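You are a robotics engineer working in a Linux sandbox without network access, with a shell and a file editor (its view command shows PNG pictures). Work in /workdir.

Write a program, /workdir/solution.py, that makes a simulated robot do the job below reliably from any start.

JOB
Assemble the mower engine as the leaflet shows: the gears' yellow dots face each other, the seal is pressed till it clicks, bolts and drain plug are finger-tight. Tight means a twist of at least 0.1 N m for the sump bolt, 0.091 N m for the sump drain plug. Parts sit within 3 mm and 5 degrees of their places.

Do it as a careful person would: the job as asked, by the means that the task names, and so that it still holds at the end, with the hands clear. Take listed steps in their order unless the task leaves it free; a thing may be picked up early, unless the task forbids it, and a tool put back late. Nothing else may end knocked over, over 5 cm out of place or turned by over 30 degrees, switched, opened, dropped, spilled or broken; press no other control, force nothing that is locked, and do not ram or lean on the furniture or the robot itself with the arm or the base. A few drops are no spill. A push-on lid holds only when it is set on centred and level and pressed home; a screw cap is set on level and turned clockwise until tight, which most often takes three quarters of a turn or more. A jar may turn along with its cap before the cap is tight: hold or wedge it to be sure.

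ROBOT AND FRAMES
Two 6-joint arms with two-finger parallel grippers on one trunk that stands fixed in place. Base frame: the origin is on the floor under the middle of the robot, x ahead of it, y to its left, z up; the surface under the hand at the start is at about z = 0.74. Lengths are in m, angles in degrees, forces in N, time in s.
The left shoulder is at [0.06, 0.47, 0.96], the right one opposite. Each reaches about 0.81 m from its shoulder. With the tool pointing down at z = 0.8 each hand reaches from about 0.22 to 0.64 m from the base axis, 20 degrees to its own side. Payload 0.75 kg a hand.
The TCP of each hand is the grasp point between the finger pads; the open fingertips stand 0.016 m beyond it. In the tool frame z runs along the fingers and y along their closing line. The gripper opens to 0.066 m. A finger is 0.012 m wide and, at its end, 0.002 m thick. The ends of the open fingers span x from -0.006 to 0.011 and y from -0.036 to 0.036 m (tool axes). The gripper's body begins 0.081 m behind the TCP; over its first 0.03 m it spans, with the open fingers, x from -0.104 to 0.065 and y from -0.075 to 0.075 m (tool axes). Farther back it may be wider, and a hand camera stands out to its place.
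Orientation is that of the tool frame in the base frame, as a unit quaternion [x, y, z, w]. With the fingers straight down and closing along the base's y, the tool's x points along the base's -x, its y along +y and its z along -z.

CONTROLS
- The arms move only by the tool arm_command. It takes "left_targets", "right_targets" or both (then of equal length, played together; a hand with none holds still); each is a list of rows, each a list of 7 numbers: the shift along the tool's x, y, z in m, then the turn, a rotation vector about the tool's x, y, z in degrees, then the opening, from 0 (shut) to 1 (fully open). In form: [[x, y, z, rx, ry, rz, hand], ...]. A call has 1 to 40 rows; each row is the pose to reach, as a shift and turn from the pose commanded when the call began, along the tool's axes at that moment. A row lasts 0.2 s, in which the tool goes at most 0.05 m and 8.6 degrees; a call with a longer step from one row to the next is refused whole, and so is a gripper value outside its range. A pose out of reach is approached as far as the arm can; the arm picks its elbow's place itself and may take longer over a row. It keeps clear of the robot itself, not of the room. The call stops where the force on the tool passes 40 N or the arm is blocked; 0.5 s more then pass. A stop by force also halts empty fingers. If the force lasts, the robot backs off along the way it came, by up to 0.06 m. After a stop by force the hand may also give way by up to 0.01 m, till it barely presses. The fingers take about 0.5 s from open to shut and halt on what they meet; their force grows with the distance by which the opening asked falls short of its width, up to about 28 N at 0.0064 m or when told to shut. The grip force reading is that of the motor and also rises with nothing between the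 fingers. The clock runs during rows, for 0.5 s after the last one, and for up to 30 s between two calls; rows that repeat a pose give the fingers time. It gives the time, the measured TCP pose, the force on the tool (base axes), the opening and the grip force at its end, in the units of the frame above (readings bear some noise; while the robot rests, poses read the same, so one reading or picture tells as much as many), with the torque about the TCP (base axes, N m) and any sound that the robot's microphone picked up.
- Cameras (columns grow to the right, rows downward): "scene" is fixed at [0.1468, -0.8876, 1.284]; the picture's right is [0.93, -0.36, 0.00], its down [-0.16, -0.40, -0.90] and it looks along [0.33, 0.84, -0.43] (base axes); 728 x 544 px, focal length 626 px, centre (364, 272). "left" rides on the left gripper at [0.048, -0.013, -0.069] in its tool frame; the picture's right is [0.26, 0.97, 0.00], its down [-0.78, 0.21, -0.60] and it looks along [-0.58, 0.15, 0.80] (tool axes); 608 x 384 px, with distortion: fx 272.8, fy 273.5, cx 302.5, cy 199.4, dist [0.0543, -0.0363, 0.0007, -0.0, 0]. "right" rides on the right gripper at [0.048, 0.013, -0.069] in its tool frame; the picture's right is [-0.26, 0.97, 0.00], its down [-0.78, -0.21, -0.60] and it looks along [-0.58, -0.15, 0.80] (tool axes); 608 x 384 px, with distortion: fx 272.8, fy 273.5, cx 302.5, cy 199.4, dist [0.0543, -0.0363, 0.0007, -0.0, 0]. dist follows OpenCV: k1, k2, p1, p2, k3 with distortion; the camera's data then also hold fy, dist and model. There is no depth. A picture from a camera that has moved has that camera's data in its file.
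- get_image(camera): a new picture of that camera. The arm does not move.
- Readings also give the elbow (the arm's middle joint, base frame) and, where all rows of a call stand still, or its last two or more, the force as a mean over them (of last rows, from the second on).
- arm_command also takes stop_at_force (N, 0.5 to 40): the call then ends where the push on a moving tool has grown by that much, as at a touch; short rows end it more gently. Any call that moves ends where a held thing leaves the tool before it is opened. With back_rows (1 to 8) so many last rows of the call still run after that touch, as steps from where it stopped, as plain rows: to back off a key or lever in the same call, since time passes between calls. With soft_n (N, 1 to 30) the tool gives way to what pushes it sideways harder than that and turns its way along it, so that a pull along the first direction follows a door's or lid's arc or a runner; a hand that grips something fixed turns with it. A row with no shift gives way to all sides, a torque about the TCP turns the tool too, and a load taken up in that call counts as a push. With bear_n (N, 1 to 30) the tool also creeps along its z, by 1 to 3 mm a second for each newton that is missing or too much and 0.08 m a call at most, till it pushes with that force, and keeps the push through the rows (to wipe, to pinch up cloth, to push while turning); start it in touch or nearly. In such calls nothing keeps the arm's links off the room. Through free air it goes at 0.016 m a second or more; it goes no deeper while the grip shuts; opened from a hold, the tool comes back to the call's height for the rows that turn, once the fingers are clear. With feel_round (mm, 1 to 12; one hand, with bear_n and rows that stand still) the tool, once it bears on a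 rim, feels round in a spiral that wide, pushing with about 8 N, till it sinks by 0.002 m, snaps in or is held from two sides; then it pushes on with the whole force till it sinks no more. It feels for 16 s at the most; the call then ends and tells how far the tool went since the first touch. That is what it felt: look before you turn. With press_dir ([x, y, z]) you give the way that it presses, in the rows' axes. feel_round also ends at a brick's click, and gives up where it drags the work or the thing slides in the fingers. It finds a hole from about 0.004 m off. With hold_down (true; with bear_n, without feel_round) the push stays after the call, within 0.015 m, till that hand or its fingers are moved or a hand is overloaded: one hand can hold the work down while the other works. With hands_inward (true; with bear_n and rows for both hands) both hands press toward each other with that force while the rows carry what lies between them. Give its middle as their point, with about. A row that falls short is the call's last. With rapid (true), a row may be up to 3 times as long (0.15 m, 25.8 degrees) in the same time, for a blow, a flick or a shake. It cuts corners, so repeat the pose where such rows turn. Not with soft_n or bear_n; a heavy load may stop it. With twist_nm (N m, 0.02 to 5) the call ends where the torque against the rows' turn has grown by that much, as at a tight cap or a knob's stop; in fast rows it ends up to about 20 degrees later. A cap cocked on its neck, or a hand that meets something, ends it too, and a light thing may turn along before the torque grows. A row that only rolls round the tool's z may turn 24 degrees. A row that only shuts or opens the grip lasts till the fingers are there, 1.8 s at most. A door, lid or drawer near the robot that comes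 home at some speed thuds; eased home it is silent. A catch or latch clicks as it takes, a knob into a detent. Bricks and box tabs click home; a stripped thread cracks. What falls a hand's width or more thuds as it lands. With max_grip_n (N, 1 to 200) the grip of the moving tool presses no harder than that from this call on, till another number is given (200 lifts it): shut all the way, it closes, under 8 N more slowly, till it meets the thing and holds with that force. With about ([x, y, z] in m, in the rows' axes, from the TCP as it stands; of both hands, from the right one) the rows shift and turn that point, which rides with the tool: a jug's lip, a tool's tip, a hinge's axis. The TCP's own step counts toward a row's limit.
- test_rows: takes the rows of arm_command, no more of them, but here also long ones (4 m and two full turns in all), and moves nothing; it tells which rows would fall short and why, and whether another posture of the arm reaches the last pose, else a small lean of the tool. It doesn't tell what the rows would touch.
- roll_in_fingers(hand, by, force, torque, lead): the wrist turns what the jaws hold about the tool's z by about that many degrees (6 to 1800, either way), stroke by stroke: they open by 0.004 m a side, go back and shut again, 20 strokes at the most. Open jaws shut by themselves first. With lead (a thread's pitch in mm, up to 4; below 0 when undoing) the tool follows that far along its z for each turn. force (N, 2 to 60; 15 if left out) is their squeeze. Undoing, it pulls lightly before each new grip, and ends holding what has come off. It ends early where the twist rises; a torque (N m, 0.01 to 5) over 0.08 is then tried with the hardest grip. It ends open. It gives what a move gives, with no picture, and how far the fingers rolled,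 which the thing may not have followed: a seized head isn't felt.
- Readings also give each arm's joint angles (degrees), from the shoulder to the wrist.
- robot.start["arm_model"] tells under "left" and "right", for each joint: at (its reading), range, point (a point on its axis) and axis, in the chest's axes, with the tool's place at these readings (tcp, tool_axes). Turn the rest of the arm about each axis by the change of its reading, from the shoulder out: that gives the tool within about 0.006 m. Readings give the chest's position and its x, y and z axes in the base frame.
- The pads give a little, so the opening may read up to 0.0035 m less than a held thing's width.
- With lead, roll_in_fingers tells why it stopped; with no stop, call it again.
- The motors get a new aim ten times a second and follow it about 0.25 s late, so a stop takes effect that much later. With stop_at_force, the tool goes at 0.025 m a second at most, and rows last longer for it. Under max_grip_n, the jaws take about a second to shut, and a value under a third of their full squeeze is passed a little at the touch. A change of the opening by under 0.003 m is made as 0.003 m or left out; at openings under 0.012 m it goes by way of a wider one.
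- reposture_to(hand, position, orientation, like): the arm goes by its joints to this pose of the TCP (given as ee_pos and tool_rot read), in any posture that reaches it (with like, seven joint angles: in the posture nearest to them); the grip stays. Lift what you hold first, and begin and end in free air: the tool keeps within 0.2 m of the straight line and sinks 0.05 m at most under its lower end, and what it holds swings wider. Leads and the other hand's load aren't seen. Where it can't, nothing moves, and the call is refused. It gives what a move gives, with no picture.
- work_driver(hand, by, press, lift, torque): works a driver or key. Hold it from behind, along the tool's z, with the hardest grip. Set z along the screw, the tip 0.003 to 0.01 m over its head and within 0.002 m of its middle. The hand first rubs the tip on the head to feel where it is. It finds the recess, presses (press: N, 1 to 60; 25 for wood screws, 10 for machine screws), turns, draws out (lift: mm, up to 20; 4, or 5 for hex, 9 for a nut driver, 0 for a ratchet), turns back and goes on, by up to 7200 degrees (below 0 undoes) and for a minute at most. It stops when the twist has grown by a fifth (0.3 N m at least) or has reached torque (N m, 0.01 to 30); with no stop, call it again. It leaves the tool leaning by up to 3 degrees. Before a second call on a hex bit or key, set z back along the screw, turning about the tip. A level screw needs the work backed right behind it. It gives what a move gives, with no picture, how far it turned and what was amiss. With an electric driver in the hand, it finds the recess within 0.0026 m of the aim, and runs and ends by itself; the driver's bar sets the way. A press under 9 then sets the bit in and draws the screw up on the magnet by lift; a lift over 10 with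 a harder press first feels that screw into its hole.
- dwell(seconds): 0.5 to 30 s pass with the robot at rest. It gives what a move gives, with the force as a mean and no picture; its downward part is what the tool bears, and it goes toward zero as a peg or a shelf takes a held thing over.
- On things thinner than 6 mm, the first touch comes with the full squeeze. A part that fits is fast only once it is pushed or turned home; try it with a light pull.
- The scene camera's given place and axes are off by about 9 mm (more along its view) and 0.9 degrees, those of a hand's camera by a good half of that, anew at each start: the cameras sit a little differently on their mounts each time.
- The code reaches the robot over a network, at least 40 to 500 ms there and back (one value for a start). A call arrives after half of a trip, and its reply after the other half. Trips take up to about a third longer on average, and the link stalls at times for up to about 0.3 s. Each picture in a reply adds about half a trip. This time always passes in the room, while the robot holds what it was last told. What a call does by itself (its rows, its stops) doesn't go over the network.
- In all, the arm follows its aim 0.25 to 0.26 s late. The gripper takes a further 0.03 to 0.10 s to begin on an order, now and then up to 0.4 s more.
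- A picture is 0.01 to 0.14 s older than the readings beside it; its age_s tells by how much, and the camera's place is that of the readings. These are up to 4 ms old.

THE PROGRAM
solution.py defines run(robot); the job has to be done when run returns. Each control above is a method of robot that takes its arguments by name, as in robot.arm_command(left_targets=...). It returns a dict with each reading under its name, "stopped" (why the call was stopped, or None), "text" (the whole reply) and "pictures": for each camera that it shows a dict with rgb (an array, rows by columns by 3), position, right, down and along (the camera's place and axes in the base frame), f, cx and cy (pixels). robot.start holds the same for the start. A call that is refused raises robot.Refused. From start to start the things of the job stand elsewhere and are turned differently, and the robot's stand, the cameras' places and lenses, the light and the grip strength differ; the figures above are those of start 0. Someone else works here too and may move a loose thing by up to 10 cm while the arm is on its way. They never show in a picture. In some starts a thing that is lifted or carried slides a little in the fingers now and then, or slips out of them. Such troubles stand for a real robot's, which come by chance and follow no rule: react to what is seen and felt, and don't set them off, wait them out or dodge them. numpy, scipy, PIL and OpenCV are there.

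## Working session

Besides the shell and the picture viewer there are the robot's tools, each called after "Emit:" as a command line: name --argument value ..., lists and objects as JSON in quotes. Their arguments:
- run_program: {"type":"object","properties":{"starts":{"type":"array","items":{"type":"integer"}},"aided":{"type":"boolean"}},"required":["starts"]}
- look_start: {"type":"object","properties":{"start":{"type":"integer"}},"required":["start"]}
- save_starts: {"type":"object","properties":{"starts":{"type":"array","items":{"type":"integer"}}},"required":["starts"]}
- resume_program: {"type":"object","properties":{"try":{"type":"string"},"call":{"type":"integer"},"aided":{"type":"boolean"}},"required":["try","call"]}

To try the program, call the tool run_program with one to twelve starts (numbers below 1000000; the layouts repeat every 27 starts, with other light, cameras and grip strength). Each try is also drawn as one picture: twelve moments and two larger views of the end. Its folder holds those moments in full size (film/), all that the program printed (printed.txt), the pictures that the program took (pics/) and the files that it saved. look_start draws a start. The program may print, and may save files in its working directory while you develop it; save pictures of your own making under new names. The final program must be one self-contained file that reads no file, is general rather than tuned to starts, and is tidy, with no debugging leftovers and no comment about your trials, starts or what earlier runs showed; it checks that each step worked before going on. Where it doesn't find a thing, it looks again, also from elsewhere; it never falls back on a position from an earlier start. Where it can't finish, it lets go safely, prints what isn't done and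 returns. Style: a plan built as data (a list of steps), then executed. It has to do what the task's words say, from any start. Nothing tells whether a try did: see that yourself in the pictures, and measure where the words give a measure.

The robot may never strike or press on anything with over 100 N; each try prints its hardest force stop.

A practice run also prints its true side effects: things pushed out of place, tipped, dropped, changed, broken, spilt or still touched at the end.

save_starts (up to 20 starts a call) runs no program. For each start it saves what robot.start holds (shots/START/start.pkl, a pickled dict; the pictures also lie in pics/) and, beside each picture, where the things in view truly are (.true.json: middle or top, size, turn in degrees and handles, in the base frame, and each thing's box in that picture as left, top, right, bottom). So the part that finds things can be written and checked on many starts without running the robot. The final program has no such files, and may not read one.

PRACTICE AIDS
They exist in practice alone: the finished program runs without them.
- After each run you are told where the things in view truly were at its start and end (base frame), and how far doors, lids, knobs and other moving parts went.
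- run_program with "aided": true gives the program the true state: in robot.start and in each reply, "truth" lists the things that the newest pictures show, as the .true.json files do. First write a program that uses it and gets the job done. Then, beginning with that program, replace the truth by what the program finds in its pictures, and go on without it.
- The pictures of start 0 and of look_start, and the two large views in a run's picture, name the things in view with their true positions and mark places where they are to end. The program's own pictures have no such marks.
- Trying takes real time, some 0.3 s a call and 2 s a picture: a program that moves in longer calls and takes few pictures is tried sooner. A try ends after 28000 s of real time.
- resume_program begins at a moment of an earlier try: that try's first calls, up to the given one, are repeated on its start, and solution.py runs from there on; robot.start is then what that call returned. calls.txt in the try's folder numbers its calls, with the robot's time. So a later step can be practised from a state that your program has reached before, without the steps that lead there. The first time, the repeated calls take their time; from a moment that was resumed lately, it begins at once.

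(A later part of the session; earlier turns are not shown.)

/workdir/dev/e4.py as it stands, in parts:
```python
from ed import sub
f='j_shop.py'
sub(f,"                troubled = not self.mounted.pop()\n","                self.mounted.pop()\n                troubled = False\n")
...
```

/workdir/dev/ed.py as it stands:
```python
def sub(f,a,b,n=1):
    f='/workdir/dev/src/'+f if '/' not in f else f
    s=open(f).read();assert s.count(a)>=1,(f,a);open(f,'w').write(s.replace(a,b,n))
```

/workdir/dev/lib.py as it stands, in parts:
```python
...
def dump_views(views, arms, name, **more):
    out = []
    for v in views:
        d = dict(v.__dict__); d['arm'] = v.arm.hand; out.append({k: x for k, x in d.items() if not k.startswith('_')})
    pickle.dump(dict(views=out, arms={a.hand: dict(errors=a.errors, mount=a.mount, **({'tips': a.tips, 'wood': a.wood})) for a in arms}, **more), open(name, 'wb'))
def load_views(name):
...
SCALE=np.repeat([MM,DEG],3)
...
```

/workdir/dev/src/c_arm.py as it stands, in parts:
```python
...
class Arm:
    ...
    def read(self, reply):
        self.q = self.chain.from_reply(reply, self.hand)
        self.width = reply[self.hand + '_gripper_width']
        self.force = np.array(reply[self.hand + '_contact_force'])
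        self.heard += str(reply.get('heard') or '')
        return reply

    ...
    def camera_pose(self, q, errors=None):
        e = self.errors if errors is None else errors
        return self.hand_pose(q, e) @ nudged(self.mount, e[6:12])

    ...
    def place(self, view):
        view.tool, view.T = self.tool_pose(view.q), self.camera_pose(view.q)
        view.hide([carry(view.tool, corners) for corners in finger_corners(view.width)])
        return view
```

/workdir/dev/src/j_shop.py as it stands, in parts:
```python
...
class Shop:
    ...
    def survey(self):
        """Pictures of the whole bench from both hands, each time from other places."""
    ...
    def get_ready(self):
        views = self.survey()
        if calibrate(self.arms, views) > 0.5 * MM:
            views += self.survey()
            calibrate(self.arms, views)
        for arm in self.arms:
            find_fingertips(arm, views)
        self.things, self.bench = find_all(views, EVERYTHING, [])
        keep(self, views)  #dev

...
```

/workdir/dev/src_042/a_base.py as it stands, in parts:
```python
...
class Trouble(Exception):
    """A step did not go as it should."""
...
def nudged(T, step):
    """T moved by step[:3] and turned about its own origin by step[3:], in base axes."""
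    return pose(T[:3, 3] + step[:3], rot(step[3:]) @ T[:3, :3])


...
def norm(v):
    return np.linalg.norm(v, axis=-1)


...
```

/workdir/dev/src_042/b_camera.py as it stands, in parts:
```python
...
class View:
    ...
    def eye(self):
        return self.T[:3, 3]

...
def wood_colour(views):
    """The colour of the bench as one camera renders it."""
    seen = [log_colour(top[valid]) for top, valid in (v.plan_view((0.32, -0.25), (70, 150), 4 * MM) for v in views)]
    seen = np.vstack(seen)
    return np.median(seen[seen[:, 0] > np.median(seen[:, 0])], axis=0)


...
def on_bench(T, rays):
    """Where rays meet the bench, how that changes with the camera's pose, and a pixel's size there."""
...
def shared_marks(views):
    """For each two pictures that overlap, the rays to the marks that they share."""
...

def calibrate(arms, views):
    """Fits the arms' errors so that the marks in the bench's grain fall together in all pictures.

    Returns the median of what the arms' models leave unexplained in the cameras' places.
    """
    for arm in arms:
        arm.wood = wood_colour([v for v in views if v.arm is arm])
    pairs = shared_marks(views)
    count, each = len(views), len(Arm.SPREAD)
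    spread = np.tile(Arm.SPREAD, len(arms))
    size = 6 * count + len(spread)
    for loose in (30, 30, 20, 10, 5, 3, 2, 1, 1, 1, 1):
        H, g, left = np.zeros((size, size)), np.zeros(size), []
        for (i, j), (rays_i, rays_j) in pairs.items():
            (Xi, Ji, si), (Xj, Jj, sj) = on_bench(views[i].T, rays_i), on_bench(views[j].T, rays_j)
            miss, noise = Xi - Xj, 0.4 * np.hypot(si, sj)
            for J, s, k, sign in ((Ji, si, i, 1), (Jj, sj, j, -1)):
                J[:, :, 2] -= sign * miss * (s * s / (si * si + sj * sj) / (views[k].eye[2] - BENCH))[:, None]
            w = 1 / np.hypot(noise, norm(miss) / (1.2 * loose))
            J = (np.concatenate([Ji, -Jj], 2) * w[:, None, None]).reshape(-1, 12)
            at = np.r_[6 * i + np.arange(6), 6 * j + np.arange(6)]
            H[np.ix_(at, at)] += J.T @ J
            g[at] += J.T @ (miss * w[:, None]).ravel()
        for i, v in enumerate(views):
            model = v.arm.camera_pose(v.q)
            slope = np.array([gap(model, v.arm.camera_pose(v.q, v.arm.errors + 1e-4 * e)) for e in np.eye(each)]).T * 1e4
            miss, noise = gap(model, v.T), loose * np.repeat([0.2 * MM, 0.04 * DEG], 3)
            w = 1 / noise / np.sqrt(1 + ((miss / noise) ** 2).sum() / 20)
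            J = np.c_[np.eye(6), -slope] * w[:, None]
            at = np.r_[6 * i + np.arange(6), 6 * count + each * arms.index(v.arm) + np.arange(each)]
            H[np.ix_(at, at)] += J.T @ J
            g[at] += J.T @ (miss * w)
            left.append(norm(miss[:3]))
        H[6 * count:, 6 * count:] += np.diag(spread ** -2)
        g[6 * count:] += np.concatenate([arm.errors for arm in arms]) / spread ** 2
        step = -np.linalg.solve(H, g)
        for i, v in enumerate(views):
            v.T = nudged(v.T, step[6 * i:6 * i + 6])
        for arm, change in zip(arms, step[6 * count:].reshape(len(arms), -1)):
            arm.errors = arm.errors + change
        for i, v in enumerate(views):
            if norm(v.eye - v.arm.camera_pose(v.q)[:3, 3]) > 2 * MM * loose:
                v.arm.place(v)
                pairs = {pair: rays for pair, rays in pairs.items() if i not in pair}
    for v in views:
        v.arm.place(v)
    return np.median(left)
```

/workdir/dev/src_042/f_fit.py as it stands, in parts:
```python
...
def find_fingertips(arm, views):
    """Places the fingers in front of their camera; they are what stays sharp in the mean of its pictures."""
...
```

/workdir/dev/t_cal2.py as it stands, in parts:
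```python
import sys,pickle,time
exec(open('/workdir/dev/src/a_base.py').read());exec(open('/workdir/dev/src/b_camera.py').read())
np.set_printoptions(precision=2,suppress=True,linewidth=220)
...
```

```bash
cd /workdir/dev; python - <<'E'
s=open('src/b_camera.py').read()
i=s.index('def calibrate')
s=s[:i]+'''def calibrate(arms, views):
    """Fits the arms' errors so that the marks in the bench's grain fall together in all pictures.

    Marks that are not on the bench lose their say as the doubt shrinks. Returns in how many pairs
    of pictures the marks agree in the end, for the arm that has the fewest.
    """
    for arm in arms:
        arm.wood = wood_colour([v for v in views if v.arm is arm])
    pairs = shared_marks(views)
    count, each = len(views), len(Arm.SPREAD)
    spread = np.tile(Arm.SPREAD, len(arms))
    size = 6 * count + len(spread)
    for doubt in np.array([40, 30, 20, 12, 8, 5, 3, 2, 1, 0.5, 0, 0, 0]) * MM:
        H, g, agreed = np.zeros((size, size)), np.zeros(size), Counter()
        for (i, j), (rays_i, rays_j) in pairs.items():
            (Xi, Ji, si), (Xj, Jj, sj) = on_bench(views[i].T, rays_i), on_bench(views[j].T, rays_j)
            miss, noise = Xi - Xj, np.hypot(0.4 * np.hypot(si, sj), doubt)
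            for J, s, k, sign in ((Ji, si, i, 1), (Jj, sj, j, -1)):
                J[:, :, 2] -= sign * miss * (s * s / (si * si + sj * sj) / (views[k].eye[2] - BENCH))[:, None]
            w = 1 / noise / (1 + (norm(miss) / (2 * noise)) ** 2)
            J = (np.concatenate([Ji, -Jj], 2) * w[:, None, None]).reshape(-1, 12)
            at = np.r_[6 * i + np.arange(6), 6 * j + np.arange(6)]
            H[np.ix_(at, at)] += J.T @ J
            g[at] += J.T @ (miss * w[:, None]).ravel()
            agreed[views[i].arm] += views[i].arm is views[j].arm and np.median(norm(miss) / noise) < 1.5
        for i, v in enumerate(views):
            model = v.arm.camera_pose(v.q)
            slope = np.array([gap(model, v.arm.camera_pose(v.q, v.arm.errors + 1e-4 * e)) for e in np.eye(each)]).T * 1e4
            miss, noise = gap(model, v.T), np.repeat([0.2 * MM, 0.04 * DEG], 3)
            w = 1 / noise / np.sqrt(1 + ((miss / noise) ** 2).sum() / 20)
            J = np.c_[np.eye(6), -slope] * w[:, None]
            at = np.r_[6 * i + np.arange(6), 6 * count + each * arms.index(v.arm) + np.arange(each)]
            H[np.ix_(at, at)] += J.T @ J
            g[at] += J.T @ (miss * w)
        H[6 * count:, 6 * count:] += np.diag(spread ** -2)
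        g[6 * count:] += np.concatenate([arm.errors for arm in arms]) / spread ** 2
        step = -np.linalg.solve(H, g)
        for arm, change in zip(arms, step[6 * count:].reshape(len(arms), -1)):
            arm.errors = arm.errors + change
        for i, v in enumerate(views):
            v.T = v.arm.camera_pose(v.q) if doubt > 2 * MM else nudged(v.T, step[6 * i:6 * i + 6])
    calibrate.left = np.median([norm(v.eye - v.arm.camera_pose(v.q)[:3, 3]) for v in views]), len(pairs), list(agreed.values())  #dev
    for v in views:
        v.arm.place(v)
    return min(agreed[arm] for arm in arms)
'''
open('src/b_camera.py','w').write(s)
from ed import sub
sub('j_shop.py','''        if calibrate(self.arms, views) > 0.5 * MM:
            views += self.survey()
            calibrate(self.arms, views)
''','''        while calibrate(self.arms, views) < 20:
            if self.surveys == 3:
                raise Trouble('the grain of the bench does not show')
            views += self.survey()
''')
E
cat > t_cal3.py <<'E'
"""recalibrates data/sN.pkl from scratch; -w writes it back"""
from lib import *
for n in map(int,[a for a in sys.argv[1:] if a!='-w']):
    A,V,D=load_views(f'/workdir/data/s{n}.pkl');old=[v.T for v in V]
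    for a in A.values(): a.errors=a.errors*0;a.tips=np.eye(4)
    for v in V: v.arm.place(v)
    t=time.time();r=calibrate(list(A.values()),V);d=np.array([gap(o,v.T)/SCALE for o,v in zip(old,V)])
    print(n,'agreed',r,'res %.2f'%(calibrate.left[0]/MM),calibrate.left[1:],'t%.0f'%(time.time()-t),[float(np.abs(a.errors/a.SPREAD).max().round(1)) for a in A.values()],'moved',np.abs(d).max(0))
    if '-w' in sys.argv:
        for a in A.values(): find_fingertips(a,V)
        dump_views(V,A.values(),f'/workdir/data/s{n}.pkl',**{k:x for k,x in D.items() if k not in('views','arms')})
E
(OMP_NUM_THREADS=1 python t_cal3.py -w 31; OMP_NUM_THREADS=1 python t_cal3.py 28 29 30 32 33 34 35 0 1 2 )> /tmp/a.txt & OMP_NUM_THREADS=1 python t_cal3.py 3 4 5 6 7 8 9 11 12 14 19 | sed 's/np.int64//g'; wait; sed 's/np.int64//g' /tmp/a.txt
```

```text
3 agreed 70 res 0.11 (164, [(72), (70)]) t12 [1.4, 1.4] moved [0.01 0.01 0.   0.   0.   0.  ]
4 agreed 63 res 0.12 (164, [(64), (63)]) t12 [2.1, 2.5] moved [0.01 0.01 0.01 0.   0.   0.  ]
5 agreed 46 res 0.11 (132, [(53), (46)]) t12 [1.6, 0.7] moved [0.29 0.24 0.12 0.02 0.02 0.02]
6 agreed 52 res 0.10 (145, [(52), (69)]) t12 [1.2, 1.6] moved [0.04 0.05 0.12 0.01 0.01 0.01]
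7 agreed 54 res 0.10 (153, [(54), (58)]) t12 [1.7, 2.0] moved [0.06 0.1  0.1  0.02 0.01 0.01]
8 agreed 48 res 0.15 (148, [(55), (48)]) t13 [2.5, 1.5] moved [0.13 0.11 0.12 0.06 0.14 0.03]
9 agreed 56 res 0.11 (173, [(56), (75)]) t12 [1.1, 2.2] moved [0.13 0.09 0.04 0.01 0.01 0.01]
11 agreed 51 res 0.13 (167, [(51), (68)]) t12 [1.9, 2.1] moved [0.08 0.03 0.1  0.01 0.01 0.  ]
12 agreed 51 res 0.13 (159, [(74), (51)]) t12 [1.2, 1.7] moved [0.11 0.13 0.05 0.01 0.01 0.01]
14 agreed 54 res 0.11 (157, [(54), (58)]) t12 [3.6, 2.7] moved [0.14 0.08 0.08 0.01 0.02 0.01]
19 agreed 52 res 0.11 (157, [(52), (77)]) t12 [1.8, 1.5] moved [0.01 0.01 0.01 0.   0.   0.  ]
31 agreed 54 res 0.12 (158, [(63), (54)]) t12 [1.3, 3.0] moved [15.22 17.46 12.35  4.02  2.17  4.83]
28 agreed 49 res 0.13 (152, [(49), (58)]) t13 [1.7, 2.1] moved [0.4  0.4  0.19 0.06 0.12 0.02]
29 agreed 39 res 0.07 (122, [(47), (39)]) t12 [2.2, 2.6] moved [0.17 0.26 0.15 0.02 0.04 0.  ]
30 agreed 58 res 0.10 (160, [(58), (72)]) t13 [1.6, 1.4] moved [0.02 0.03 0.01 0.   0.   0.  ]
32 agreed 44 res 0.09 (130, [(46), (44)]) t12 [1.5, 1.0] moved [0.14 0.29 0.2  0.04 0.04 0.02]
33 agreed 49 res 0.10 (134, [(49), (50)]) t12 [1.1, 1.8] moved [0.06 0.08 0.16 0.03 0.02 0.01]
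34 agreed 40 res 0.09 (120, [(40), (50)]) t13 [1.4, 2.0] moved [0.14 0.55 0.17 0.01 0.03 0.01]
35 agreed 54 res 0.13 (168, [(54), (68)]) t13 [2.7, 1.7] moved [0.13 0.08 0.15 0.01 0.03 0.01]
0 agreed 57 res 0.12 (152, [(57), (63)]) t12 [1.2, 1.6] moved [0.06 0.04 0.05 0.01 0.02 0.01]
1 agreed 44 res 0.16 (150, [(44), (66)]) t12 [0.9, 2.1] moved [0.06 0.04 0.1  0.01 0.01 0.  ]
2 agreed 54 res 0.11 (162, [(64), (54)]) t12 [2.2, 2.8] moved [0.06 0.05 0.06 0.01 0.01 0.  ]
```

```bash
cd /workdir; wc -l dev/src/*.py; ls data | head -80
```

```text
   206 dev/src/a_base.py
   189 dev/src/b_camera.py
   287 dev/src/c_arm.py
    16 dev/src/d_survey.py
   266 dev/src/e_shapes.py
   185 dev/src/f_fit.py
   284 dev/src/g_find.py
   161 dev/src/h_room.py
   100 dev/src/i_plan.py
   581 dev/src/j_shop.py
  2275 total
close0.pkl
k0.pkl
k1.pkl
k11.pkl
k12.pkl
k14.pkl
k19.pkl
k2.pkl
k3.pkl
k4.pkl
k5.pkl
k6.pkl
k7.pkl
k8.pkl
k9.pkl
m0.png
m1.png
m11.png
m12.png
m14.png
m19.png
m2.png
m3.png
m4.png
m5.png
m6.png
m7.png
m8.png
m9.png
s0.pkl
s1.pkl
s11.pkl
s12.pkl
s14.pkl
s19.pkl
s2.pkl
s28.pkl
s29.pkl
s3.pkl
s30.pkl
s31.pkl
s32.pkl
s33.pkl
s34.pkl
s35.pkl
s4.pkl
s5.pkl
s6.pkl
s7.pkl
s8.pkl
s9.pkl
```

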